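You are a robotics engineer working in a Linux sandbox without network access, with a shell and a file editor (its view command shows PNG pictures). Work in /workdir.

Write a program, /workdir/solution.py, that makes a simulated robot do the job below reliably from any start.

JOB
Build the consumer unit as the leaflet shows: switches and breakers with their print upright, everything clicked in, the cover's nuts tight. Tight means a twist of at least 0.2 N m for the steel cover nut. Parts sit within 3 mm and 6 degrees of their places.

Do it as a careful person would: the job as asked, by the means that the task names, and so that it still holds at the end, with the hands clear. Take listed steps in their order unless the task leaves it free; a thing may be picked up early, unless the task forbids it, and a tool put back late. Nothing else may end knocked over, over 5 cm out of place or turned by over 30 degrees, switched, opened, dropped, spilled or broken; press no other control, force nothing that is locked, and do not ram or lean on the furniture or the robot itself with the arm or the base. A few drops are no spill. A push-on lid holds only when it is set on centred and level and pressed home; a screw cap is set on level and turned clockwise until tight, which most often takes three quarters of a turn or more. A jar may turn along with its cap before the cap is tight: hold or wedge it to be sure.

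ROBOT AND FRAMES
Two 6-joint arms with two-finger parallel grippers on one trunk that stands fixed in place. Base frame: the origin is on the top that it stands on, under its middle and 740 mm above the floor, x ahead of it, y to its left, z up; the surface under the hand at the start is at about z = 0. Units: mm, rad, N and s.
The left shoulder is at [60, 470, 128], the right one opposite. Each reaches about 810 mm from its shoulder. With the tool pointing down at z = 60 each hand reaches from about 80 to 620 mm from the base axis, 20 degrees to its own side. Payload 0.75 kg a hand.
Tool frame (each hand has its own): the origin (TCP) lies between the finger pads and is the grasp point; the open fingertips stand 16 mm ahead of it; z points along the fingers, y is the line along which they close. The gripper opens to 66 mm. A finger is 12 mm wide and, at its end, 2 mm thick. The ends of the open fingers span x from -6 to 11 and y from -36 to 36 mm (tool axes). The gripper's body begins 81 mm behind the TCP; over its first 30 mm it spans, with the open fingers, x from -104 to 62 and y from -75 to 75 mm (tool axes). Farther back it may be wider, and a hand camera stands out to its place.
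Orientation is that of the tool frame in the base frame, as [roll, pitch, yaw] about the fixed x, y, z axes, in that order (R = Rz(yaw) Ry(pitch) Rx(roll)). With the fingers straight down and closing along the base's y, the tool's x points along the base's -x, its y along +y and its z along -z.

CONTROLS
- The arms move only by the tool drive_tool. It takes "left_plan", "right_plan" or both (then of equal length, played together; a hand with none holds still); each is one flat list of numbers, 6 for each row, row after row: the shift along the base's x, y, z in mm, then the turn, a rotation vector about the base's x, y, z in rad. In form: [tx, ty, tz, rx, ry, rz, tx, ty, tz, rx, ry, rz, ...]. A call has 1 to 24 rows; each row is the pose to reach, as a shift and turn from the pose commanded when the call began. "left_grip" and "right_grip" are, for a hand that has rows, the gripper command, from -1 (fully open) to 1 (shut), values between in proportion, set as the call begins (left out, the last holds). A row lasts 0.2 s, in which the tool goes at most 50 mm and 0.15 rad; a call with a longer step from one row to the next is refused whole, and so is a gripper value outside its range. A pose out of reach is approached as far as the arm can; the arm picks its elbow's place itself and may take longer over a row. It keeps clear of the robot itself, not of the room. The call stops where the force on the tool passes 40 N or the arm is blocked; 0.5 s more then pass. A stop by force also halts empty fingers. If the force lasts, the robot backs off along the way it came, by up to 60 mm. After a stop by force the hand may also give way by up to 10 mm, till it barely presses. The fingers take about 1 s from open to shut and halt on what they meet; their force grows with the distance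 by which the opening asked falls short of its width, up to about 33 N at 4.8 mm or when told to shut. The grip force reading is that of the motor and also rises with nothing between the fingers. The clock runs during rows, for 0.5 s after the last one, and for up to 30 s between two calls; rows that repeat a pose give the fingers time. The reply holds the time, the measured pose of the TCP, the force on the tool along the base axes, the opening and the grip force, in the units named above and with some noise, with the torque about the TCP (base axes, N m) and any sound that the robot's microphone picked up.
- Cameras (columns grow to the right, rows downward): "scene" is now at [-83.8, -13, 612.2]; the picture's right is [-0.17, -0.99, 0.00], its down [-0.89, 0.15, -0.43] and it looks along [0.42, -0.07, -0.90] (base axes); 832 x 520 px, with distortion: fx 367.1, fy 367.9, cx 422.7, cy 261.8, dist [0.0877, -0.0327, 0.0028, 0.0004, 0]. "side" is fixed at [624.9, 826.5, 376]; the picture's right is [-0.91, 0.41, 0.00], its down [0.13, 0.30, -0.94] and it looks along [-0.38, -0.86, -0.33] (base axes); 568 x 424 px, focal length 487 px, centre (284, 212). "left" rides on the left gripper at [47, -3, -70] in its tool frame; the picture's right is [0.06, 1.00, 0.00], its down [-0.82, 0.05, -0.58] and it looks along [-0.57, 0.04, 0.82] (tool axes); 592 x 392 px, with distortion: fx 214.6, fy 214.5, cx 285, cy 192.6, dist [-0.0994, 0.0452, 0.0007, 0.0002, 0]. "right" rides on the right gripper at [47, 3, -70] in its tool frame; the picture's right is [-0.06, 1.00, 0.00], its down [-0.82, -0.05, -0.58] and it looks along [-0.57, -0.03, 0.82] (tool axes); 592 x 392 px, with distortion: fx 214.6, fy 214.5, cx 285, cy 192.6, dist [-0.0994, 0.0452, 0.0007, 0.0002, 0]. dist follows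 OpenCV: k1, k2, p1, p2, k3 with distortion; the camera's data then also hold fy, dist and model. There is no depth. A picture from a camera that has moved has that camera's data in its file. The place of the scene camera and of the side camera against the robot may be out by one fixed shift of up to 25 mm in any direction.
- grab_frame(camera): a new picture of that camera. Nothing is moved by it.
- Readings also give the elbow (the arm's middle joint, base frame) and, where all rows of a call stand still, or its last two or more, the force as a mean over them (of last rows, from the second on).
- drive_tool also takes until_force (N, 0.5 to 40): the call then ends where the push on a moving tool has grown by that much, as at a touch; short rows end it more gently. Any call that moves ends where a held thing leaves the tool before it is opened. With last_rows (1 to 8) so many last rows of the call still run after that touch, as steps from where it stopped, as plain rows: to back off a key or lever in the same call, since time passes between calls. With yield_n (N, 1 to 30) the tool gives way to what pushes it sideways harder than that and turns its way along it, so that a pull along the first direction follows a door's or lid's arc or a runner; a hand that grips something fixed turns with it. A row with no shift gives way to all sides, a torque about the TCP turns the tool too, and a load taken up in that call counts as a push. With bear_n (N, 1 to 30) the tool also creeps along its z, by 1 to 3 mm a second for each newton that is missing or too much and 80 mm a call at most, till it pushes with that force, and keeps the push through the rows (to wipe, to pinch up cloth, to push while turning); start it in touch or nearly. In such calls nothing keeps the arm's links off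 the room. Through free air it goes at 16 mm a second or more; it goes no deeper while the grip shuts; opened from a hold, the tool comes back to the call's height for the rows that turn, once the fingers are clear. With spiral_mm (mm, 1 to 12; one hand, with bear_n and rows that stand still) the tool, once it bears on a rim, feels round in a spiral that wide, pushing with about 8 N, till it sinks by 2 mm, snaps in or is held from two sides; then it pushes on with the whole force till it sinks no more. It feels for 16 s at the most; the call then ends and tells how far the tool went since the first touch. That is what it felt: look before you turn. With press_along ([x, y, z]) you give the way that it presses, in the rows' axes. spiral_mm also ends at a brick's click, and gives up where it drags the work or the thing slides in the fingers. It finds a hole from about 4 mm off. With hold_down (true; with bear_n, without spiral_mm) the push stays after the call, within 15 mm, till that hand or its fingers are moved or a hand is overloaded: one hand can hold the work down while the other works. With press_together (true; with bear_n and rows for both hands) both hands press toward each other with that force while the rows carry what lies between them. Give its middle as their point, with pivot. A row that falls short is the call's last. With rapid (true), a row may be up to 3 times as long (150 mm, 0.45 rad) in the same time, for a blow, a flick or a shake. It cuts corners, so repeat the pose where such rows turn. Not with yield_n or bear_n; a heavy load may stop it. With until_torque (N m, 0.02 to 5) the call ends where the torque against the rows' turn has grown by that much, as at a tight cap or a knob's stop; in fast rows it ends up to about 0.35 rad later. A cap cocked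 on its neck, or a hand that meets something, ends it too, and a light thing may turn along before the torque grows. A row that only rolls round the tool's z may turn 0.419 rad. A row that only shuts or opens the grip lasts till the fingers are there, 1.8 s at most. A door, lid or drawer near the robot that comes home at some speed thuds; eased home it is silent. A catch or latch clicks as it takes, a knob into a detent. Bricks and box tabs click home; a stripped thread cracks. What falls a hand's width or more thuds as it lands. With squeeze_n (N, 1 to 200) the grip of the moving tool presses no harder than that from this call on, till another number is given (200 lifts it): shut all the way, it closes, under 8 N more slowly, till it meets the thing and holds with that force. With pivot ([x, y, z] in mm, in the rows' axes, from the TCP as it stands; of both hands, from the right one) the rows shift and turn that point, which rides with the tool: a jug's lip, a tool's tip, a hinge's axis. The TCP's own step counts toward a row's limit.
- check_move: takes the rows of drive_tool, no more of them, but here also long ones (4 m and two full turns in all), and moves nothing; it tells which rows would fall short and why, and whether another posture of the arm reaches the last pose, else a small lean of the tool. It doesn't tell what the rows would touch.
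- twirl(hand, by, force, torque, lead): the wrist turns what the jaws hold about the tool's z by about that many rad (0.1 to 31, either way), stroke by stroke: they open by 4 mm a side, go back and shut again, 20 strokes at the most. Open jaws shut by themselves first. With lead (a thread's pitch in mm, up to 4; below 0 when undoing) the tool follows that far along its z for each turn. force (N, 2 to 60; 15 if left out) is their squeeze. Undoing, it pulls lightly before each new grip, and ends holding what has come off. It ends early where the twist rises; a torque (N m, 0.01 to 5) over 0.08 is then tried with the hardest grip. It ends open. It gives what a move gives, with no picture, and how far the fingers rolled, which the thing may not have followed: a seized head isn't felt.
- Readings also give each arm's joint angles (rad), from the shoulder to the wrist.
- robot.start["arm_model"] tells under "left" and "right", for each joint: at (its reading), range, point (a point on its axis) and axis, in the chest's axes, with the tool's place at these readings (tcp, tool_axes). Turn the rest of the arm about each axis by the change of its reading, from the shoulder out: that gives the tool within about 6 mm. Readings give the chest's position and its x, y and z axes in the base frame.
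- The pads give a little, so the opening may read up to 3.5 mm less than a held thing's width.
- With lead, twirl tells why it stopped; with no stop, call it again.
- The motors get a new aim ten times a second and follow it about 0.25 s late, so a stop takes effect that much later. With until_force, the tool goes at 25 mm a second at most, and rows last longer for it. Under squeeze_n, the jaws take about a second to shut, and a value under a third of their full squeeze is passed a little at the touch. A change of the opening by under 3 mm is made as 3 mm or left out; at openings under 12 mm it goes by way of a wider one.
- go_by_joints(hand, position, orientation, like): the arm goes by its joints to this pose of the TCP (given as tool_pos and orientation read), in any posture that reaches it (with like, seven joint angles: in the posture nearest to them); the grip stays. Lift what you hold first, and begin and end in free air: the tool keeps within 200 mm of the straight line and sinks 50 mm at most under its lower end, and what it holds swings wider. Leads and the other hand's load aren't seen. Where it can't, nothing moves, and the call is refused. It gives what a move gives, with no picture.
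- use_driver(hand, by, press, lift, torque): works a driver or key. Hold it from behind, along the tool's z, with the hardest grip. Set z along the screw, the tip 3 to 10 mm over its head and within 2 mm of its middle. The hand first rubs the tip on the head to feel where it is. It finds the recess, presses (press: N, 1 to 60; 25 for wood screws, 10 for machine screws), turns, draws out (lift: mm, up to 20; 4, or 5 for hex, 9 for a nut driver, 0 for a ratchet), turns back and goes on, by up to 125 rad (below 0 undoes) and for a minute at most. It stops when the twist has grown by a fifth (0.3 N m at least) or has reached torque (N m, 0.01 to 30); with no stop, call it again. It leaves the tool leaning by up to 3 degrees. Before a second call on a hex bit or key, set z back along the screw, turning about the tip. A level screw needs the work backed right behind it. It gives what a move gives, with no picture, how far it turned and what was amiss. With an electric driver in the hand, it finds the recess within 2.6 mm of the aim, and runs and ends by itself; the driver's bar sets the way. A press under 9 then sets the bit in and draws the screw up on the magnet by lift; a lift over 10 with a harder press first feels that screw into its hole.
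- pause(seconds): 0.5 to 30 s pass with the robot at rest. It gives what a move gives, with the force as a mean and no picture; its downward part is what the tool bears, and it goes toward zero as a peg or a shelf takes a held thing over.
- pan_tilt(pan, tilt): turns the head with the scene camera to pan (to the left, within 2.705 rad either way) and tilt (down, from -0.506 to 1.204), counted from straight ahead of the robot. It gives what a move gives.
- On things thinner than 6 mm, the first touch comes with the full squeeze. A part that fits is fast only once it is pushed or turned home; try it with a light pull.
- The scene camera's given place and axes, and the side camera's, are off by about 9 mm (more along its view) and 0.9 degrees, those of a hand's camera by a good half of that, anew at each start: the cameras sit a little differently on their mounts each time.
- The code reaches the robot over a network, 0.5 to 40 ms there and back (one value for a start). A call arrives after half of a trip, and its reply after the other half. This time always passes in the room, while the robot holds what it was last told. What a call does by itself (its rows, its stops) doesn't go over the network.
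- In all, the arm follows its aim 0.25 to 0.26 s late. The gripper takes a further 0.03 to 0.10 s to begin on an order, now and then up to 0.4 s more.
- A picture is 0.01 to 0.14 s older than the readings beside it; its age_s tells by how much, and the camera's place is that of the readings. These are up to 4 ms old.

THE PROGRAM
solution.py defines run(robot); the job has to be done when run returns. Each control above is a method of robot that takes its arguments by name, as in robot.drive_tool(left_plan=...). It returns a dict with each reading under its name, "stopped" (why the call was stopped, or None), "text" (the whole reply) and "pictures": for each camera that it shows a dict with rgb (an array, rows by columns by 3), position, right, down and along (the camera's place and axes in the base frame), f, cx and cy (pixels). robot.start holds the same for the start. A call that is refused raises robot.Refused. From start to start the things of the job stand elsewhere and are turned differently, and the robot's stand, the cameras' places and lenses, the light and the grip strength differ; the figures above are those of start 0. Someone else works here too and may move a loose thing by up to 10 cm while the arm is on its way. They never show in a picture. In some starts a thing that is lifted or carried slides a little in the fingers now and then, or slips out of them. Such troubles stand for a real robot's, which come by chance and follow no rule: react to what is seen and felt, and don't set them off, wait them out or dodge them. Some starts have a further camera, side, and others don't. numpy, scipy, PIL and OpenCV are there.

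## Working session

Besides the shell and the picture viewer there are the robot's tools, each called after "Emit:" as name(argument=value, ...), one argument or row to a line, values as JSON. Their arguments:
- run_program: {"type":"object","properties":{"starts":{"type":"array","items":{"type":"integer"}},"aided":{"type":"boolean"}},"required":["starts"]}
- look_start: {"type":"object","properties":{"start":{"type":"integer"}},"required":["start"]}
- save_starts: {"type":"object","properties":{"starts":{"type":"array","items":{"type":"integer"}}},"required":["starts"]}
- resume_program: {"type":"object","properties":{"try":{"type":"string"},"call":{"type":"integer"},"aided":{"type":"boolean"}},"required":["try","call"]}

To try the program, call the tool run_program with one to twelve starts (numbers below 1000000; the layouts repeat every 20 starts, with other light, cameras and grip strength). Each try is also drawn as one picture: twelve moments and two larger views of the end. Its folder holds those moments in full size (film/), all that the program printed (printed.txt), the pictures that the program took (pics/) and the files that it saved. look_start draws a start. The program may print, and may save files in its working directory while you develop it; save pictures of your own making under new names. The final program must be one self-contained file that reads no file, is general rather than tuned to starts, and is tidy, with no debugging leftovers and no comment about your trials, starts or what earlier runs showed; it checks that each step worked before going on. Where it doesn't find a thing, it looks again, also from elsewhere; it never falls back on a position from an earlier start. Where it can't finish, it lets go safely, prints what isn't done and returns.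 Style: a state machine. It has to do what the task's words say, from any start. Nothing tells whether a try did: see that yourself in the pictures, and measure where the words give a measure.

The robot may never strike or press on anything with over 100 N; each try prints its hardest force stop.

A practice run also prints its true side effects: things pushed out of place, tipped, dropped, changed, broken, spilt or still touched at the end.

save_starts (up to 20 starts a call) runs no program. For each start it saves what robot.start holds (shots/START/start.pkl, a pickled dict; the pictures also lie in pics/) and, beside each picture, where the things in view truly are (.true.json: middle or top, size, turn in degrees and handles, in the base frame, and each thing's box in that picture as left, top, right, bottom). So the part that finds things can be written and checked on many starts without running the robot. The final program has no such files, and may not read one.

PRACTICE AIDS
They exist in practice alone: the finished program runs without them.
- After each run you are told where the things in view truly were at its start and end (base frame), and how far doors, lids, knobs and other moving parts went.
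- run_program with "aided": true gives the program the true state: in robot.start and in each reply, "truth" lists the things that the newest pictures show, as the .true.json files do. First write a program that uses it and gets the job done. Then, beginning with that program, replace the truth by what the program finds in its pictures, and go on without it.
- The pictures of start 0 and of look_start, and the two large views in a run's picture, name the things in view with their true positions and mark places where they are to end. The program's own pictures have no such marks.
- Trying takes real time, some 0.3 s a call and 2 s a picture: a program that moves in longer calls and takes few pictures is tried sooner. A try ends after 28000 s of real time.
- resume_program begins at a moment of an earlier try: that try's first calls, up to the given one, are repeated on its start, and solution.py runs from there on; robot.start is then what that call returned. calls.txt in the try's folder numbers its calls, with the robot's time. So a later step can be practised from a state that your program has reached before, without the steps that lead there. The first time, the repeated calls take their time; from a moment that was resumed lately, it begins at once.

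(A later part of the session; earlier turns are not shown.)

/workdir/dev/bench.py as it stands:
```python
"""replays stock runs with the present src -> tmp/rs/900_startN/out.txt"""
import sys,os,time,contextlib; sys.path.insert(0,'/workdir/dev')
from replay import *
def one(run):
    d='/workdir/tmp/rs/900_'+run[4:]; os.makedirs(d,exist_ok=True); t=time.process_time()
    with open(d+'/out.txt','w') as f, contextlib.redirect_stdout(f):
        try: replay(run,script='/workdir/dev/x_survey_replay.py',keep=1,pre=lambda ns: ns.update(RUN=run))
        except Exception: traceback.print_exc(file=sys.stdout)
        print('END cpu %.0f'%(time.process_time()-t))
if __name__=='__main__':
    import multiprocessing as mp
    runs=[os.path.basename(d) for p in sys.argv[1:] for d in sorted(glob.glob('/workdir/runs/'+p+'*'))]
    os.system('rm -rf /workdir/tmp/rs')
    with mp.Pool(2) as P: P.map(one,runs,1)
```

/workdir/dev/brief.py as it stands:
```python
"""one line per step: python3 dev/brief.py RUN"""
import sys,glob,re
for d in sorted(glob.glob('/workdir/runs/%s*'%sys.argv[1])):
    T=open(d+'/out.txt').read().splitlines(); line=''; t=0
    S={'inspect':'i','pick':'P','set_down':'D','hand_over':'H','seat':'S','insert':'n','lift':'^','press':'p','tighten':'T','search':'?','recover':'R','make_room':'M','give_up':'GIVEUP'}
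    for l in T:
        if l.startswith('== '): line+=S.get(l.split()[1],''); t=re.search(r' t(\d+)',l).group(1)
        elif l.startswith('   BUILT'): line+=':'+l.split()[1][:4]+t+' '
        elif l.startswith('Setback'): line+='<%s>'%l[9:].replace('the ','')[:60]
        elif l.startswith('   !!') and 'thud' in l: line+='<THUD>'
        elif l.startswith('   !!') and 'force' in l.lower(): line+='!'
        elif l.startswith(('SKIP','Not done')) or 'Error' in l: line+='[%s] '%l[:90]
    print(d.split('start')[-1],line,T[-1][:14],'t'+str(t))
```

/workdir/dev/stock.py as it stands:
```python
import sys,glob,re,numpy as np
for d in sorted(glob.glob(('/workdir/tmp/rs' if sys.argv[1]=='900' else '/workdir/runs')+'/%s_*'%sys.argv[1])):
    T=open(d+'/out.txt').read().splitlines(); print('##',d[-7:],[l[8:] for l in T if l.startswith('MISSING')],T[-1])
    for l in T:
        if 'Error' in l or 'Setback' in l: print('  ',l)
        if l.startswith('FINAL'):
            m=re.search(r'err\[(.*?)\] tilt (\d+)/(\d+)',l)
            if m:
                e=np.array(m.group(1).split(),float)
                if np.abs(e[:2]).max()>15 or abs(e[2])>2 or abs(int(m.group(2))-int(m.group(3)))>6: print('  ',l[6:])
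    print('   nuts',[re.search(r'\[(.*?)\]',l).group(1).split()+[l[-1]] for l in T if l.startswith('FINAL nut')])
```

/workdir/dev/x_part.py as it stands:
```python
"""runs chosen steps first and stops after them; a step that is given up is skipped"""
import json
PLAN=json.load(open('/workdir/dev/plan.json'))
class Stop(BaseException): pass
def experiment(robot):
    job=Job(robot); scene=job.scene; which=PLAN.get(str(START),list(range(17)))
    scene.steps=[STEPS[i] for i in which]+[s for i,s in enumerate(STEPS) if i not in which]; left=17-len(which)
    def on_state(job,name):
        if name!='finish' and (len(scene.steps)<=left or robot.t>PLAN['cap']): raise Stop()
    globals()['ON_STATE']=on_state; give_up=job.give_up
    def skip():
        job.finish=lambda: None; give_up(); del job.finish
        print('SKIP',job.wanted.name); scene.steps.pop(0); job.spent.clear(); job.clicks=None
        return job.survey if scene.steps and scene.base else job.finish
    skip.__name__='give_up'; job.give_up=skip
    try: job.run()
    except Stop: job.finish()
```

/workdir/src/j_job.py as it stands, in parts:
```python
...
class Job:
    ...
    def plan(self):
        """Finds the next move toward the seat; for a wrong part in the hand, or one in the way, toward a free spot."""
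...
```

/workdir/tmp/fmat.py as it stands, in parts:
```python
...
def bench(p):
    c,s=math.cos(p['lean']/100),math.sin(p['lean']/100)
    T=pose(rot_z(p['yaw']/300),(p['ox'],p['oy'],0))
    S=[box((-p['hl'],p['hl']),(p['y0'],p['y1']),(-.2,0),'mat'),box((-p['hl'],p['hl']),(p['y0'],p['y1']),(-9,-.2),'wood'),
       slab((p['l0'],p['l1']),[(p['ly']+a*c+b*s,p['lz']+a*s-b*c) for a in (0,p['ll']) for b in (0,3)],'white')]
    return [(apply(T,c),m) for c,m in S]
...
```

Emit:
run_program(
  starts=[31,32,33,34,35,36,37,38,39,52,50,44],
  aided=true,
)

```text
start 31: the program ran to its end; ended at 470 s after 297 calls; force stops 0; side effects: none; picture: runs/021_start31/film.png
truly, at the start (base frame, mm): consumer unit base middle [404.0, -52.0, 52.0], turned 78.0 degrees; orange busbar middle [271.0, -156.0, 16.0], turned -90.0 degrees; white front cover middle [441.0, -403.0, 43.0], turned 0.0 degrees; cable grommet middle [250.0, 348.0, 20.0], turned 156.0 degrees; cable grommet middle [193.0, 278.0, 13.0], turned 54.0 degrees; blue neutral bar middle [192.0, 99.0, 6.0], turned -91.0 degrees; green earth bar middle [211.0, -26.0, 15.0], turned 120.0 degrees; red main switch middle [581.0, 216.0, 27.0], turned 175.0 degrees; black trip switch middle [506.0, 333.0, 27.0], turned 12.0 degrees; yellow breaker middle [360.0, 224.0, 46.0], turned -90.0 degrees; yellow breaker middle [361.0, 124.0, 46.0], turned -90.0 degrees; blue breaker middle [360.0, 324.0, 46.0], turned -90.0 degrees; blue breaker middle [360.0, 174.0, 46.0], turned -90.0 degrees; green breaker middle [360.0, 274.0, 46.0], turned -90.0 degrees; green breaker middle [485.0, 179.0, 46.0], turned -90.0 degrees; grey blanking module middle [357.0, -231.0, 18.0], turned 98.0 degrees
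truly, at the end (base frame, mm): consumer unit base middle [403.0, -52.0, 52.0], turned 77.0 degrees; orange busbar middle [271.0, -156.0, 16.0], turned -90.0 degrees; white front cover middle [403.0, -53.0, 59.0], turned 77.0 degrees; cable grommet middle [250.0, 348.0, 20.0], turned 156.0 degrees; cable grommet middle [193.0, 278.0, 13.0], turned 53.0 degrees; blue neutral bar middle [192.0, 99.0, 6.0], turned -91.0 degrees; green earth bar middle [211.0, -26.0, 15.0], turned 120.0 degrees; red main switch middle [581.0, 216.0, 27.0], turned 173.0 degrees; black trip switch middle [506.0, 333.0, 27.0], turned 14.0 degrees; yellow breaker middle [360.0, 224.0, 46.0], turned -90.0 degrees; yellow breaker middle [360.0, 124.0, 46.0], turned -90.0 degrees; blue breaker middle [360.0, 324.0, 46.0], turned -90.0 degrees; blue breaker middle [360.0, 174.0, 46.0], turned -90.0 degrees; green breaker middle [360.0, 274.0, 46.0], turned -90.0 degrees; green breaker middle [485.0, 179.0, 46.0], turned -90.0 degrees; grey blanking module middle [357.0, -231.0, 18.0], turned 98.0 degrees

start 32: the program ran to its end; ended at 436 s after 276 calls; force stops 0; side effects: none; picture: runs/021_start32/film.png
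truly, at the start (base frame, mm): consumer unit base middle [417.0, 63.0, 52.0], turned -91.0 degrees; orange busbar middle [200.0, -28.0, 15.0], turned 178.0 degrees; white front cover middle [335.0, -340.0, 42.0], turned 165.0 degrees; cable grommet middle [294.0, 17.0, 20.0], turned -95.0 degrees; cable grommet middle [580.0, 324.0, 20.0], turned 99.0 degrees; blue neutral bar middle [200.0, 42.0, 13.0], turned -21.0 degrees; green earth bar middle [473.0, 253.0, 15.0], turned 130.0 degrees; red main switch middle [479.0, 356.0, 27.0], turned -125.0 degrees; black trip switch middle [233.0, 240.0, 27.0], turned -177.0 degrees; yellow breaker middle [372.0, 354.0, 46.0], turned -91.0 degrees; yellow breaker middle [370.0, 254.0, 46.0], turned -91.0 degrees; blue breaker middle [373.0, 454.0, 46.0], turned -91.0 degrees; blue breaker middle [371.0, 304.0, 46.0], turned -91.0 degrees; green breaker middle [373.0, 404.0, 46.0], turned -91.0 degrees; green breaker middle [496.0, 307.0, 46.0], turned -91.0 degrees; grey blanking module middle [198.0, 108.0, 15.0], turned 179.0 degrees
truly, at the end (base frame, mm): consumer unit base middle [413.0, 66.0, 52.0], turned -89.0 degrees; orange busbar middle [200.0, -28.0, 15.0], turned 178.0 degrees; white front cover middle [412.0, 64.0, 59.0], turned 91.0 degrees; cable grommet middle [294.0, 17.0, 20.0], turned -95.0 degrees; cable grommet middle [580.0, 324.0, 20.0], turned 99.0 degrees; blue neutral bar middle [200.0, 42.0, 13.0], turned -21.0 degrees; green earth bar middle [472.0, 253.0, 15.0], turned 130.0 degrees; red main switch middle [478.0, 356.0, 27.0], turned -126.0 degrees; black trip switch middle [233.0, 240.0, 27.0], turned -178.0 degrees; yellow breaker middle [372.0, 354.0, 46.0], turned -91.0 degrees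; yellow breaker middle [370.0, 254.0, 46.0], turned -91.0 degrees; blue breaker middle [373.0, 454.0, 46.0], turned -91.0 degrees; blue breaker middle [371.0, 304.0, 46.0], turned -91.0 degrees; green breaker middle [372.0, 404.0, 46.0], turned -91.0 degrees; green breaker middle [496.0, 307.0, 46.0], turned -91.0 degrees; grey blanking module middle [197.0, 108.0, 15.0], turned 179.0 degrees

start 33: the program ran to its end; ended at 426 s after 272 calls; force stops 5, the hardest at 47 N; side effects: none; picture: runs/021_start33/film.png
truly, at the start (base frame, mm): consumer unit base middle [412.0, -82.0, 52.0], turned -89.0 degrees; orange busbar middle [316.0, -316.0, 16.0], turned -11.0 degrees; white front cover middle [351.0, -463.0, 43.0], turned -10.0 degrees; cable grommet middle [195.0, 11.0, 14.0], turned 112.0 degrees; cable grommet middle [498.0, 104.0, 20.0], turned -150.0 degrees; blue neutral bar middle [204.0, -47.0, 15.0], turned -28.0 degrees; green earth bar middle [289.0, 86.0, 15.0], turned -89.0 degrees; red main switch middle [524.0, 367.0, 24.0], turned 91.0 degrees; black trip switch middle [543.0, 253.0, 27.0], turned 107.0 degrees; yellow breaker middle [356.0, 207.0, 46.0], turned -89.0 degrees; yellow breaker middle [358.0, 107.0, 46.0], turned -89.0 degrees; blue breaker middle [353.0, 307.0, 46.0], turned -89.0 degrees; blue breaker middle [357.0, 157.0, 46.0], turned -89.0 degrees; green breaker middle [355.0, 257.0, 46.0], turned -89.0 degrees; green breaker middle [482.0, 165.0, 46.0], turned -89.0 degrees; grey blanking module middle [430.0, -262.0, 18.0], turned 130.0 degrees
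truly, at the end (base frame, mm): consumer unit base middle [424.0, 76.0, 52.0], turned -88.0 degrees; orange busbar middle [316.0, -316.0, 16.0], turned -11.0 degrees; white front cover middle [424.0, 76.0, 59.0], turned -88.0 degrees; cable grommet middle [195.0, 11.0, 13.0], turned 114.0 degrees; cable grommet middle [519.0, 118.0, 20.0], turned 128.0 degrees; blue neutral bar middle [203.0, -47.0, 14.0], turned -30.0 degrees; green earth bar middle [289.0, 86.0, 15.0], turned -89.0 degrees; red main switch middle [524.0, 367.0, 24.0], turned 91.0 degrees; black trip switch middle [548.0, 267.0, 27.0], turned 88.0 degrees; yellow breaker middle [357.0, 258.0, 46.0], turned -88.0 degrees; yellow breaker middle [363.0, 223.0, 46.0], turned -88.0 degrees; blue breaker middle [354.0, 307.0, 46.0], turned -89.0 degrees; blue breaker middle [359.0, 240.0, 46.0], turned -88.0 degrees; green breaker middle [143.0, 193.0, 37.0], turned -168.0 degrees; green breaker middle [477.0, 232.0, 46.0], turned -100.0 degrees; grey blanking module middle [430.0, -262.0, 18.0], turned 123.0 degrees

start 34: the program ran to its end; ended at 428 s after 256 calls; force stops 0; side effects: none; picture: runs/021_start34/film.png
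truly, at the start (base frame, mm): consumer unit base middle [403.0, -15.0, 52.0], turned -90.0 degrees; orange busbar middle [191.0, -122.0, 15.0], turned 118.0 degrees; white front cover middle [457.0, -388.0, 43.0], turned -84.0 degrees; cable grommet middle [201.0, 334.0, 20.0], turned -78.0 degrees; cable grommet middle [408.0, 444.0, 11.0], turned -95.0 degrees; blue neutral bar middle [190.0, 32.0, 12.0], turned -110.0 degrees; green earth bar middle [214.0, 152.0, 15.0], turned -51.0 degrees; red main switch middle [512.0, 317.0, 27.0], turned -41.0 degrees; black trip switch middle [504.0, 411.0, 27.0], turned 88.0 degrees; yellow breaker middle [354.0, 275.0, 46.0], turned -90.0 degrees; yellow breaker middle [354.0, 175.0, 46.0], turned -90.0 degrees; blue breaker middle [354.0, 375.0, 46.0], turned -90.0 degrees; blue breaker middle [354.0, 225.0, 46.0], turned -90.0 degrees; green breaker middle [354.0, 325.0, 46.0], turned -90.0 degrees; green breaker middle [479.0, 230.0, 46.0], turned -90.0 degrees; grey blanking module middle [218.0, -208.0, 18.0], turned -125.0 degrees
truly, at the end (base frame, mm): consumer unit base middle [403.0, -15.0, 52.0], turned -90.0 degrees; orange busbar middle [191.0, -122.0, 15.0], turned 118.0 degrees; white front cover middle [403.0, -15.0, 59.0], turned 90.0 degrees; cable grommet middle [201.0, 334.0, 20.0], turned -78.0 degrees; cable grommet middle [408.0, 444.0, 11.0], turned -95.0 degrees; blue neutral bar middle [189.0, 32.0, 12.0], turned -110.0 degrees; green earth bar middle [214.0, 152.0, 15.0], turned -51.0 degrees; red main switch middle [512.0, 317.0, 27.0], turned -40.0 degrees; black trip switch middle [504.0, 411.0, 27.0], turned 88.0 degrees; yellow breaker middle [354.0, 275.0, 46.0], turned -90.0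 degrees; yellow breaker middle [354.0, 175.0, 46.0], turned -90.0 degrees; blue breaker middle [354.0, 375.0, 46.0], turned -90.0 degrees; blue breaker middle [354.0, 225.0, 46.0], turned -90.0 degrees; green breaker middle [354.0, 325.0, 46.0], turned -90.0 degrees; green breaker middle [479.0, 230.0, 46.0], turned -90.0 degrees; grey blanking module middle [218.0, -208.0, 18.0], turned -127.0 degrees

start 35: the program ran to its end; ended at 403 s after 235 calls; force stops 0; side effects: none; picture: runs/021_start35/film.png
truly, at the start (base frame, mm): consumer unit base middle [406.0, -87.0, 52.0], turned -88.0 degrees; orange busbar middle [301.0, -61.0, 16.0], turned 87.0 degrees; white front cover middle [413.0, -494.0, 43.0], turned -167.0 degrees; cable grommet middle [156.0, -98.0, 11.0], turned 19.0 degrees; cable grommet middle [242.0, 299.0, 20.0], turned -85.0 degrees; blue neutral bar middle [216.0, -12.0, 15.0], turned -16.0 degrees; green earth bar middle [199.0, 159.0, 15.0], turned -32.0 degrees; red main switch middle [511.0, 283.0, 27.0], turned -50.0 degrees; black trip switch middle [204.0, 83.0, 27.0], turned 160.0 degrees; yellow breaker middle [344.0, 200.0, 46.0], turned -88.0 degrees; yellow breaker middle [348.0, 101.0, 46.0], turned -88.0 degrees; blue breaker middle [340.0, 300.0, 46.0], turned -88.0 degrees; blue breaker middle [346.0, 150.0, 46.0], turned -88.0 degrees; green breaker middle [342.0, 250.0, 46.0], turned -88.0 degrees; green breaker middle [471.0, 161.0, 46.0], turned -88.0 degrees; grey blanking module middle [193.0, -242.0, 16.0], turned -178.0 degrees
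truly, at the end (base frame, mm): consumer unit base middle [406.0, -87.0, 52.0], turned -88.0 degrees; orange busbar middle [301.0, -60.0, 16.0], turned 87.0 degrees; white front cover middle [413.0, -494.0, 43.0], turned -167.0 degrees; cable grommet middle [358.0, -197.0, 25.0], turned 113.0 degrees; cable grommet middle [350.0, 19.0, 25.0], turned -59.0 degrees; blue neutral bar middle [460.0, -30.0, 26.0], turned -88.0 degrees; green earth bar middle [464.0, -140.0, 26.0], turned -88.0 degrees; red main switch middle [511.0, 283.0, 27.0], turned -49.0 degrees; black trip switch middle [204.0, 83.0, 27.0], turned 159.0 degrees; yellow breaker middle [344.0, 200.0, 46.0], turned -88.0 degrees; yellow breaker middle [348.0, 101.0, 46.0], turned -88.0 degrees; blue breaker middle [340.0, 300.0, 46.0], turned -88.0 degrees; blue breaker middle [346.0, 151.0, 46.0], turned -88.0 degrees; green breaker middle [342.0, 250.0, 46.0], turned -88.0 degrees; green breaker middle [471.0, 161.0, 46.0], turned -88.0 degrees; grey blanking module middle [193.0, -242.0, 16.0], turned -178.0 degrees

start 36: the program ran to its end; ended at 195 s after 123 calls; force stops 1, the hardest at 40 N; side effects: none; picture: runs/021_start36/film.png
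truly, at the start (base frame, mm): consumer unit base middle [396.0, -42.0, 52.0], turned -91.0 degrees; orange busbar middle [225.0, -154.0, 16.0], turned -179.0 degrees; white front cover middle [315.0, -352.0, 43.0], turned 173.0 degrees; cable grommet middle [273.0, 374.0, 20.0], turned 34.0 degrees; cable grommet middle [235.0, 215.0, 20.0], turned -134.0 degrees; blue neutral bar middle [205.0, 76.0, 15.0], turned -101.0 degrees; green earth bar middle [257.0, -10.0, 22.0], turned -91.0 degrees; red main switch middle [568.0, 342.0, 27.0], turned 4.0 degrees; black trip switch middle [186.0, 300.0, 25.0], turned 179.0 degrees; yellow breaker middle [350.0, 249.0, 46.0], turned -91.0 degrees; yellow breaker middle [349.0, 149.0, 46.0], turned -91.0 degrees; blue breaker middle [351.0, 349.0, 46.0], turned -91.0 degrees; blue breaker middle [349.0, 199.0, 46.0], turned -91.0 degrees; green breaker middle [351.0, 299.0, 46.0], turned -91.0 degrees; green breaker middle [474.0, 202.0, 46.0], turned -91.0 degrees; grey blanking module middle [394.0, -227.0, 42.0], turned -91.0 degrees
truly, at the end (base frame, mm): consumer unit base middle [396.0, -42.0, 52.0], turned -91.0 degrees; orange busbar middle [354.0, -58.0, 20.0], turned 89.0 degrees; white front cover middle [315.0, -352.0, 43.0], turned 173.0 degrees; cable grommet middle [273.0, 374.0, 20.0], turned 34.0 degrees; cable grommet middle [235.0, 215.0, 20.0], turned -134.0 degrees; blue neutral bar middle [453.0, 13.0, 26.0], turned -91.0 degrees; green earth bar middle [451.0, -97.0, 26.0], turned -90.0 degrees; red main switch middle [568.0, 342.0, 27.0], turned 4.0 degrees; black trip switch middle [185.0, 300.0, 25.0], turned 179.0 degrees; yellow breaker middle [350.0, 249.0, 46.0], turned -91.0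 degrees; yellow breaker middle [349.0, 149.0, 46.0], turned -91.0 degrees; blue breaker middle [351.0, 349.0, 46.0], turned -91.0 degrees; blue breaker middle [349.0, 199.0, 46.0], turned -91.0 degrees; green breaker middle [351.0, 299.0, 46.0], turned -91.0 degrees; green breaker middle [474.0, 202.0, 46.0], turned -91.0 degrees; grey blanking module middle [394.0, -227.0, 42.0], turned -91.0 degrees

start 37: the program ran to its end; ended at 325 s after 220 calls; force stops 1, the hardest at 42 N; side effects: none; picture: runs/021_start37/film.png
truly, at the start (base frame, mm): consumer unit base middle [422.0, 9.0, 52.0], turned -90.0 degrees; orange busbar middle [282.0, -81.0, 16.0], turned -90.0 degrees; white front cover middle [317.0, -345.0, 43.0], turned 163.0 degrees; cable grommet middle [539.0, 398.0, 20.0], turned 117.0 degrees; cable grommet middle [450.0, 402.0, 20.0], turned 61.0 degrees; blue neutral bar middle [226.0, 124.0, 15.0], turned 81.0 degrees; green earth bar middle [208.0, -169.0, 13.0], turned -61.0 degrees; red main switch middle [214.0, 324.0, 27.0], turned -180.0 degrees; black trip switch middle [503.0, 333.0, 27.0], turned -100.0 degrees; yellow breaker middle [371.0, 299.0, 46.0], turned -90.0 degrees; yellow breaker middle [371.0, 199.0, 46.0], turned -90.0 degrees; blue breaker middle [370.0, 399.0, 46.0], turned -90.0 degrees; blue breaker middle [371.0, 249.0, 46.0], turned -90.0 degrees; green breaker middle [370.0, 349.0, 46.0], turned -90.0 degrees; green breaker middle [496.0, 254.0, 46.0], turned -90.0 degrees; grey blanking module middle [502.0, -196.0, 18.0], turned 167.0 degrees
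truly, at the end (base frame, mm): consumer unit base middle [421.0, 9.0, 52.0], turned -90.0 degrees; orange busbar middle [379.0, -8.0, 20.0], turned -90.0 degrees; white front cover middle [317.0, -345.0, 43.0], turned 163.0 degrees; cable grommet middle [539.0, 398.0, 20.0], turned 117.0 degrees; cable grommet middle [450.0, 402.0, 20.0], turned 61.0 degrees; blue neutral bar middle [477.0, 64.0, 26.0], turned 90.0 degrees; green earth bar middle [478.0, -46.0, 26.0], turned 90.0 degrees; red main switch middle [214.0, 324.0, 27.0], turned -180.0 degrees; black trip switch middle [503.0, 333.0, 27.0], turned -98.0 degrees; yellow breaker middle [370.0, 299.0, 46.0], turned -90.0 degrees; yellow breaker middle [371.0, 199.0, 46.0], turned -90.0 degrees; blue breaker middle [370.0, 399.0, 46.0], turned -90.0 degrees; blue breaker middle [371.0, 249.0, 46.0], turned -90.0 degrees; green breaker middle [370.0, 349.0, 46.0], turned -90.0 degrees; green breaker middle [496.0, 254.0, 46.0], turned -90.0 degrees; grey blanking module middle [502.0, -196.0, 18.0], turned 167.0 degrees

start 38: the program ran to its end; ended at 324 s after 192 calls; force stops 0; side effects: none; picture: runs/021_start38/film.png
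truly, at the start (base frame, mm): consumer unit base middle [408.0, -60.0, 52.0], turned -92.0 degrees; orange busbar middle [261.0, -167.0, 16.0], turned -96.0 degrees; white front cover middle [374.0, -384.0, 43.0], turned -2.0 degrees; cable grommet middle [197.0, 58.0, 13.0], turned -99.0 degrees; cable grommet middle [477.0, 114.0, 20.0], turned 98.0 degrees; blue neutral bar middle [253.0, -5.0, 15.0], turned -155.0 degrees; green earth bar middle [212.0, -151.0, 15.0], turned 77.0 degrees; red main switch middle [542.0, 347.0, 27.0], turned 50.0 degrees; black trip switch middle [495.0, 241.0, 46.0], turned -92.0 degrees; yellow breaker middle [370.0, 232.0, 46.0], turned -92.0 degrees; yellow breaker middle [366.0, 132.0, 46.0], turned -92.0 degrees; blue breaker middle [374.0, 332.0, 46.0], turned -92.0 degrees; blue breaker middle [368.0, 182.0, 46.0], turned -92.0 degrees; green breaker middle [372.0, 282.0, 46.0], turned -92.0 degrees; green breaker middle [493.0, 182.0, 46.0], turned -92.0 degrees; grey blanking module middle [400.0, -245.0, 42.0], turned -92.0 degrees
truly, at the end (base frame, mm): consumer unit base middle [408.0, -60.0, 52.0], turned -92.0 degrees; orange busbar middle [261.0, -167.0, 16.0], turned -96.0 degrees; white front cover middle [374.0, -384.0, 43.0], turned -2.0 degrees; cable grommet middle [351.0, -166.0, 25.0], turned 17.0 degrees; cable grommet middle [360.0, 50.0, 25.0], turned 125.0 degrees; blue neutral bar middle [466.0, -7.0, 26.0], turned -92.0 degrees; green earth bar middle [461.0, -117.0, 26.0], turned -92.0 degrees; red main switch middle [542.0, 347.0, 27.0], turned 49.0 degrees; black trip switch middle [495.0, 241.0, 46.0], turned -92.0 degrees; yellow breaker middle [370.0, 232.0, 46.0], turned -92.0 degrees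; yellow breaker middle [366.0, 132.0, 46.0], turned -92.0 degrees; blue breaker middle [374.0, 332.0, 46.0], turned -92.0 degrees; blue breaker middle [368.0, 182.0, 46.0], turned -92.0 degrees; green breaker middle [372.0, 282.0, 46.0], turned -92.0 degrees; green breaker middle [493.0, 182.0, 46.0], turned -92.0 degrees; grey blanking module middle [400.0, -245.0, 42.0], turned -92.0 degrees

start 39: the program ran to its end; ended at 466 s after 236 calls; force stops 0; side effects: none; picture: runs/021_start39/film.png
truly, at the start (base frame, mm): consumer unit base middle [416.0, -66.0, 52.0], turned -90.0 degrees; orange busbar middle [243.0, 133.0, 16.0], turned -97.0 degrees; white front cover middle [431.0, -414.0, 43.0], turned 179.0 degrees; cable grommet middle [302.0, 40.0, 20.0], turned 84.0 degrees; cable grommet middle [566.0, 338.0, 20.0], turned 59.0 degrees; blue neutral bar middle [218.0, -90.0, 15.0], turned 108.0 degrees; green earth bar middle [232.0, 12.0, 15.0], turned -113.0 degrees; red main switch middle [285.0, 364.0, 27.0], turned 87.0 degrees; black trip switch middle [199.0, 244.0, 25.0], turned 180.0 degrees; yellow breaker middle [367.0, 224.0, 46.0], turned -90.0 degrees; yellow breaker middle [366.0, 124.0, 46.0], turned -90.0 degrees; blue breaker middle [367.0, 324.0, 46.0], turned -90.0 degrees; blue breaker middle [367.0, 174.0, 46.0], turned -90.0 degrees; green breaker middle [367.0, 274.0, 46.0], turned -90.0 degrees; green breaker middle [492.0, 179.0, 46.0], turned -90.0 degrees; grey blanking module middle [377.0, -272.0, 18.0], turned -123.0 degrees
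truly, at the end (base frame, mm): consumer unit base middle [416.0, -66.0, 52.0], turned -90.0 degrees; orange busbar middle [243.0, 133.0, 16.0], turned -97.0 degrees; white front cover middle [431.0, -414.0, 43.0], turned 179.0 degrees; cable grommet middle [302.0, 40.0, 20.0], turned 84.0 degrees; cable grommet middle [566.0, 338.0, 20.0], turned 59.0 degrees; blue neutral bar middle [218.0, -90.0, 15.0], turned 108.0 degrees; green earth bar middle [232.0, 12.0, 15.0], turned -113.0 degrees; red main switch middle [416.0, 15.0, 65.0], turned -90.0 degrees; black trip switch middle [129.0, 198.0, 18.0], turned 61.0 degrees; yellow breaker middle [367.0, 224.0, 46.0], turned -90.0 degrees; yellow breaker middle [366.0, 124.0, 46.0], turned -90.0 degrees; blue breaker middle [367.0, 324.0, 46.0], turned -90.0 degrees; blue breaker middle [367.0, 174.0, 46.0], turned -90.0 degrees; green breaker middle [367.0, 274.0, 46.0], turned -90.0 degrees; green breaker middle [492.0, 179.0, 46.0], turned -90.0 degrees; grey blanking module middle [377.0, -272.0, 18.0], turned -117.0 degrees

start 52: the program ran to its end; ended at 423 s after 293 calls; force stops 2, the hardest at 41 N; side effects: cu heavy1 is still touched; picture: runs/021_start52/film.png
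truly, at the start (base frame, mm): consumer unit base middle [417.0, 63.0, 52.0], turned -91.0 degrees; orange busbar middle [200.0, -28.0, 15.0], turned 178.0 degrees; white front cover middle [335.0, -340.0, 42.0], turned 165.0 degrees; cable grommet middle [294.0, 17.0, 20.0], turned -95.0 degrees; cable grommet middle [580.0, 324.0, 20.0], turned 99.0 degrees; blue neutral bar middle [200.0, 42.0, 13.0], turned -21.0 degrees; green earth bar middle [473.0, 253.0, 15.0], turned 130.0 degrees; red main switch middle [479.0, 356.0, 27.0], turned -125.0 degrees; black trip switch middle [233.0, 240.0, 27.0], turned -177.0 degrees; yellow breaker middle [372.0, 354.0, 46.0], turned -91.0 degrees; yellow breaker middle [370.0, 254.0, 46.0], turned -91.0 degrees; blue breaker middle [373.0, 454.0, 46.0], turned -91.0 degrees; blue breaker middle [371.0, 304.0, 46.0], turned -91.0 degrees; green breaker middle [373.0, 404.0, 46.0], turned -91.0 degrees; green breaker middle [496.0, 307.0, 46.0], turned -91.0 degrees; grey blanking module middle [198.0, 108.0, 15.0], turned 179.0 degrees
truly, at the end (base frame, mm): consumer unit base middle [418.0, 87.0, 52.0], turned -94.0 degrees; orange busbar middle [200.0, -28.0, 15.0], turned 179.0 degrees; white front cover middle [335.0, -339.0, 42.0], turned 165.0 degrees; cable grommet middle [294.0, 18.0, 20.0], turned -95.0 degrees; cable grommet middle [580.0, 325.0, 20.0], turned 99.0 degrees; blue neutral bar middle [200.0, 42.0, 13.0], turned -20.0 degrees; green earth bar middle [473.0, 260.0, 15.0], turned 135.0 degrees; red main switch middle [424.0, 168.0, 65.0], turned -94.0 degrees; black trip switch middle [421.0, 132.0, 65.0], turned -94.0 degrees; yellow breaker middle [420.0, 105.0, 65.0], turned -94.0 degrees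; yellow breaker middle [418.0, 87.0, 65.0], turned -94.0 degrees; blue breaker middle [373.0, 455.0, 46.0], turned -91.0 degrees; blue breaker middle [371.0, 305.0, 46.0], turned -91.0 degrees; green breaker middle [373.0, 405.0, 46.0], turned -91.0 degrees; green breaker middle [133.0, 196.0, 37.0], turned 168.0 degrees; grey blanking module middle [197.0, 108.0, 15.0], turned 179.0 degrees

start 50: the program ran to its end; ended at 347 s after 211 calls; force stops 0; side effects: none; picture: runs/021_start50/film.png
truly, at the start (base frame, mm): consumer unit base middle [413.0, 50.0, 52.0], turned -90.0 degrees; orange busbar middle [233.0, -55.0, 16.0], turned 3.0 degrees; white front cover middle [278.0, -282.0, 43.0], turned 176.0 degrees; cable grommet middle [249.0, 260.0, 20.0], turned -23.0 degrees; cable grommet middle [198.0, 350.0, 13.0], turned 52.0 degrees; blue neutral bar middle [190.0, 180.0, 12.0], turned -31.0 degrees; green earth bar middle [215.0, 19.0, 15.0], turned -20.0 degrees; red main switch middle [576.0, 475.0, 27.0], turned 64.0 degrees; black trip switch middle [255.0, 427.0, 27.0], turned -175.0 degrees; yellow breaker middle [363.0, 340.0, 46.0], turned -90.0 degrees; yellow breaker middle [363.0, 240.0, 46.0], turned -90.0 degrees; blue breaker middle [363.0, 440.0, 46.0], turned -90.0 degrees; blue breaker middle [363.0, 290.0, 46.0], turned -90.0 degrees; green breaker middle [363.0, 390.0, 46.0], turned -90.0 degrees; green breaker middle [488.0, 295.0, 46.0], turned -90.0 degrees; grey blanking module middle [413.0, -135.0, 42.0], turned -90.0 degrees
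truly, at the end (base frame, mm): consumer unit base middle [413.0, 50.0, 52.0], turned -90.0 degrees; orange busbar middle [233.0, -55.0, 16.0], turned 3.0 degrees; white front cover middle [278.0, -282.0, 43.0], turned 176.0 degrees; cable grommet middle [361.0, -58.0, 25.0], turned 34.0 degrees; cable grommet middle [361.0, 158.0, 25.0], turned -70.0 degrees; blue neutral bar middle [190.0, 180.0, 12.0], turned -31.0 degrees; green earth bar middle [215.0, 19.0, 15.0], turned -19.0 degrees; red main switch middle [413.0, 131.0, 65.0], turned -90.0 degrees; black trip switch middle [413.0, 95.0, 65.0], turned -90.0 degrees; yellow breaker middle [363.0, 340.0, 46.0], turned -90.0 degrees; yellow breaker middle [363.0, 240.0, 46.0], turned -90.0 degrees; blue breaker middle [363.0, 440.0, 46.0], turned -90.0 degrees; blue breaker middle [363.0, 290.0, 46.0], turned -90.0 degrees; green breaker middle [363.0, 390.0, 46.0], turned -90.0 degrees; green breaker middle [488.0, 295.0, 46.0], turned -90.0 degrees; grey blanking module middle [413.0, -135.0, 42.0], turned -90.0 degrees

start 44: the program ran to its end; ended at 440 s after 239 calls; force stops 1, the hardest at 40 N; side effects: none; picture: runs/021_start44/film.png
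truly, at the start (base frame, mm): consumer unit base middle [363.0, 52.0, 52.0], turned -91.0 degrees; orange busbar middle [222.0, -36.0, 16.0], turned -91.0 degrees; white front cover middle [360.0, -348.0, 43.0], turned -104.0 degrees; cable grommet middle [190.0, 225.0, 20.0], turned 33.0 degrees; cable grommet middle [137.0, 165.0, 14.0], turned -83.0 degrees; blue neutral bar middle [151.0, -21.0, 14.0], turned 44.0 degrees; green earth bar middle [168.0, 63.0, 15.0], turned 175.0 degrees; red main switch middle [505.0, 491.0, 25.0], turned 89.0 degrees; black trip switch middle [422.0, 482.0, 27.0], turned 87.0 degrees; yellow breaker middle [317.0, 342.0, 46.0], turned -91.0 degrees; yellow breaker middle [316.0, 242.0, 46.0], turned -91.0 degrees; blue breaker middle [318.0, 442.0, 46.0], turned -91.0 degrees; blue breaker middle [316.0, 292.0, 46.0], turned -91.0 degrees; green breaker middle [318.0, 392.0, 46.0], turned -91.0 degrees; green breaker middle [441.0, 296.0, 46.0], turned -91.0 degrees; grey blanking module middle [393.0, -150.0, 18.0], turned -110.0 degrees
truly, at the end (base frame, mm): consumer unit base middle [363.0, 52.0, 52.0], turned -91.0 degrees; orange busbar middle [222.0, -36.0, 16.0], turned -91.0 degrees; white front cover middle [360.0, -348.0, 43.0], turned -104.0 degrees; cable grommet middle [312.0, 160.0, 25.0], turned 54.0 degrees; cable grommet middle [309.0, -56.0, 25.0], turned -40.0 degrees; blue neutral bar middle [150.0, -21.0, 14.0], turned 44.0 degrees; green earth bar middle [168.0, 63.0, 15.0], turned 175.0 degrees; red main switch middle [364.0, 133.0, 65.0], turned -90.0 degrees; black trip switch middle [216.0, -243.0, 46.0], turned 120.0 degrees; yellow breaker middle [317.0, 342.0, 46.0], turned -91.0 degrees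; yellow breaker middle [316.0, 242.0, 46.0], turned -91.0 degrees; blue breaker middle [318.0, 442.0, 46.0], turned -91.0 degrees; blue breaker middle [316.0, 292.0, 46.0], turned -91.0 degrees; green breaker middle [318.0, 392.0, 46.0], turned -91.0 degrees; green breaker middle [441.0, 296.0, 46.0], turned -91.0 degrees; grey blanking module middle [393.0, -150.0, 18.0], turned -112.0 degrees
```

```bash
cd /workdir; python3 dev/brief.py 021
```

```text
31 iPSnp:cove69 iPSn^<nut does not go into its seat>RDPS<THUD><right arm stopped: stopped in row 7 (right hand): held thing>RiPSnT:nut286 iPDP<nut is not where it was>R?iPSnT END cpu 46 t464
32 iPSnp:cove64 iPPDiiPD<nut does not come down>RD<nut does not come down>RDPSnT<nut does not get tight>RiPT:nut382 iPDP<nut is not where it was> END cpu 31 t432
33 iPSnp:cove64 iPDPSnT<left arm can not go there>RiPS!<left arm stopped: stopped in row 4 (left hand): force on too>R!<left arm stopped: stopped in row 6 (left hand): force on too>R!<left arm stopped: stopped in row 4 (left hand): force on too>R!<left arm stopped: stopped in row 5 (left hand): force on too>R<left arm stopped: stopped in row 4 (left hand): held thing l>RiM<no way was found to move nut>RiiPP!<fingers shut to 33.3 mm on nut>RiMiPDiiMi END cpu 37 t421
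34 iPSnp:cove74 iiP<nut is not where it was>RiP<nut is not where it was>RiP<nut is not where it was>RiPDP<nut is not where it was>RiP<right arm stopped: stopped in row 7 (right hand): held thing>RiPDP<nut is not where it was>RiP<nut is not where it was>R?iPSnT<nut does not get tight>RiPGIVEUPDDD[Not done: nut, nut, grommet, grommet, busbar, earth bar, neutral bar, main switch, trip sw] [SKIP nut]  END cpu 34 t424
35 iPSnp:grom66 iiiPDPDPSnp:grom199 iPHSnp:eart275 iP<left arm stopped: stopped in row 7 (left hand): held thing l>R?iPHSnp:neut397  END cpu 57 t397
36 iiPSnp:busb75 iPSnp:eart114 iPHSnp!:neut188  END cpu 22 t188
37 iPSnp:busb65 iPHSnp!^n^n^<earth bar does not go into its seat>RDPSnp:eart244 iPHSnp:neut320  END cpu 33 t320
38 iPSnp:grom66 iiiP<grommet is not where it was>RiPSnp:grom160 iPHSnp:eart239 iPHSnp:neut317  END cpu 35 t317
39 iP<main switch is not where it was>RiP<main switch is not where it was>R?iPDPSnp:main150 iPDPiPiPi?iPiPiPi?iiiiiiii?? END cpu 80 t462
44 iPSnp:grom69 iPDiiPDPDPSnp!:grom248 iiPDPSnp:main362 iPDP<right arm stopped: stopped in row 5 (right hand): held thing> END cpu 58 t434
50 iPSnp:grom74 iPSnp:grom118 iPDPDPSnp:main226 iPDPDPSnp:trip342  END cpu 40 t342
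52 iM<no way was found to move main switch>RiMiPDiPDPDPSnp:main170 iPSnp!^n^n^<trip switch does not go into its seat>RDPSnp:trip350 iPSnp:yell387 iPSnp! END cpu 42 t422
```

```bash
cd /workdir; wc -l src/*.py; ls runs | tail -15; cat dev/plan.json; python3 dev/brief.py 021
```

```text
   127 src/a_geometry.py
   158 src/b_solids.py
    73 src/c0_arm.py
    69 src/c1_gripper.py
    88 src/c2_parts.py
   134 src/c3_kinds.py
   343 src/d_vision.py
   108 src/e_belief.py
   350 src/f_view.py
   138 src/g_room.py
   163 src/h_plan.py
   316 src/i_arm.py
   442 src/j_job.py
  2509 total
020_start28
020_start29
020_start30
021_start31
021_start32
021_start33
021_start34
021_start35
021_start36
021_start37
021_start38
021_start39
021_start44
021_start50
021_start52
{"cap":420,"31":[14,15,16],"32":[14,15,16],"33":[14,15,16],"34":[14,15,16],"35":[0,1,3,4],"36":[2,3,4],"37":[2,3,4],"38":[0,1,3,4],"39":[5,6,7,13],"52":[5,6,7,8],"50":[0,1,5,6],"44":[0,1,5,6]}
31 iPSnp:cove69 iPSn^<nut does not go into its seat>RDPS<THUD><right arm stopped: stopped in row 7 (right hand): held thing>RiPSnT:nut286 iPDP<nut is not where it was>R?iPSnT END cpu 46 t464
32 iPSnp:cove64 iPPDiiPD<nut does not come down>RD<nut does not come down>RDPSnT<nut does not get tight>RiPT:nut382 iPDP<nut is not where it was> END cpu 31 t432
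33 iPSnp:cove64 iPDPSnT<left arm can not go there>RiPS!<left arm stopped: stopped in row 4 (left hand): force on too>R!<left arm stopped: stopped in row 6 (left hand): force on too>R!<left arm stopped: stopped in row 4 (left hand): force on too>R!<left arm stopped: stopped in row 5 (left hand): force on too>R<left arm stopped: stopped in row 4 (left hand): held thing l>RiM<no way was found to move nut>RiiPP!<fingers shut to 33.3 mm on nut>RiMiPDiiMi END cpu 37 t421
34 iPSnp:cove74 iiP<nut is not where it was>RiP<nut is not where it was>RiP<nut is not where it was>RiPDP<nut is not where it was>RiP<right arm stopped: stopped in row 7 (right hand): held thing>RiPDP<nut is not where it was>RiP<nut is not where it was>R?iPSnT<nut does not get tight>RiPGIVEUPDDD[Not done: nut, nut, grommet, grommet, busbar, earth bar, neutral bar, main switch, trip sw] [SKIP nut]  END cpu 34 t424
35 iPSnp:grom66 iiiPDPDPSnp:grom199 iPHSnp:eart275 iP<left arm stopped: stopped in row 7 (left hand): held thing l>R?iPHSnp:neut397  END cpu 57 t397
36 iiPSnp:busb75 iPSnp:eart114 iPHSnp!:neut188  END cpu 22 t188
37 iPSnp:busb65 iPHSnp!^n^n^<earth bar does not go into its seat>RDPSnp:eart244 iPHSnp:neut320  END cpu 33 t320
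38 iPSnp:grom66 iiiP<grommet is not where it was>RiPSnp:grom160 iPHSnp:eart239 iPHSnp:neut317  END cpu 35 t317
39 iP<main switch is not where it was>RiP<main switch is not where it was>R?iPDPSnp:main150 iPDPiPiPi?iPiPiPi?iiiiiiii?? END cpu 80 t462
44 iPSnp:grom69 iPDiiPDPDPSnp!:grom248 iiPDPSnp:main362 iPDP<right arm stopped: stopped in row 5 (right hand): held thing> END cpu 58 t434
50 iPSnp:grom74 iPSnp:grom118 iPDPDPSnp:main226 iPDPDPSnp:trip342  END cpu 40 t342
52 iM<no way was found to move main switch>RiMiPDiPDPDPSnp:main170 iPSnp!^n^n^<trip switch does not go into its seat>RDPSnp:trip350 iPSnp:yell387 iPSnp! END cpu 42 t422
```

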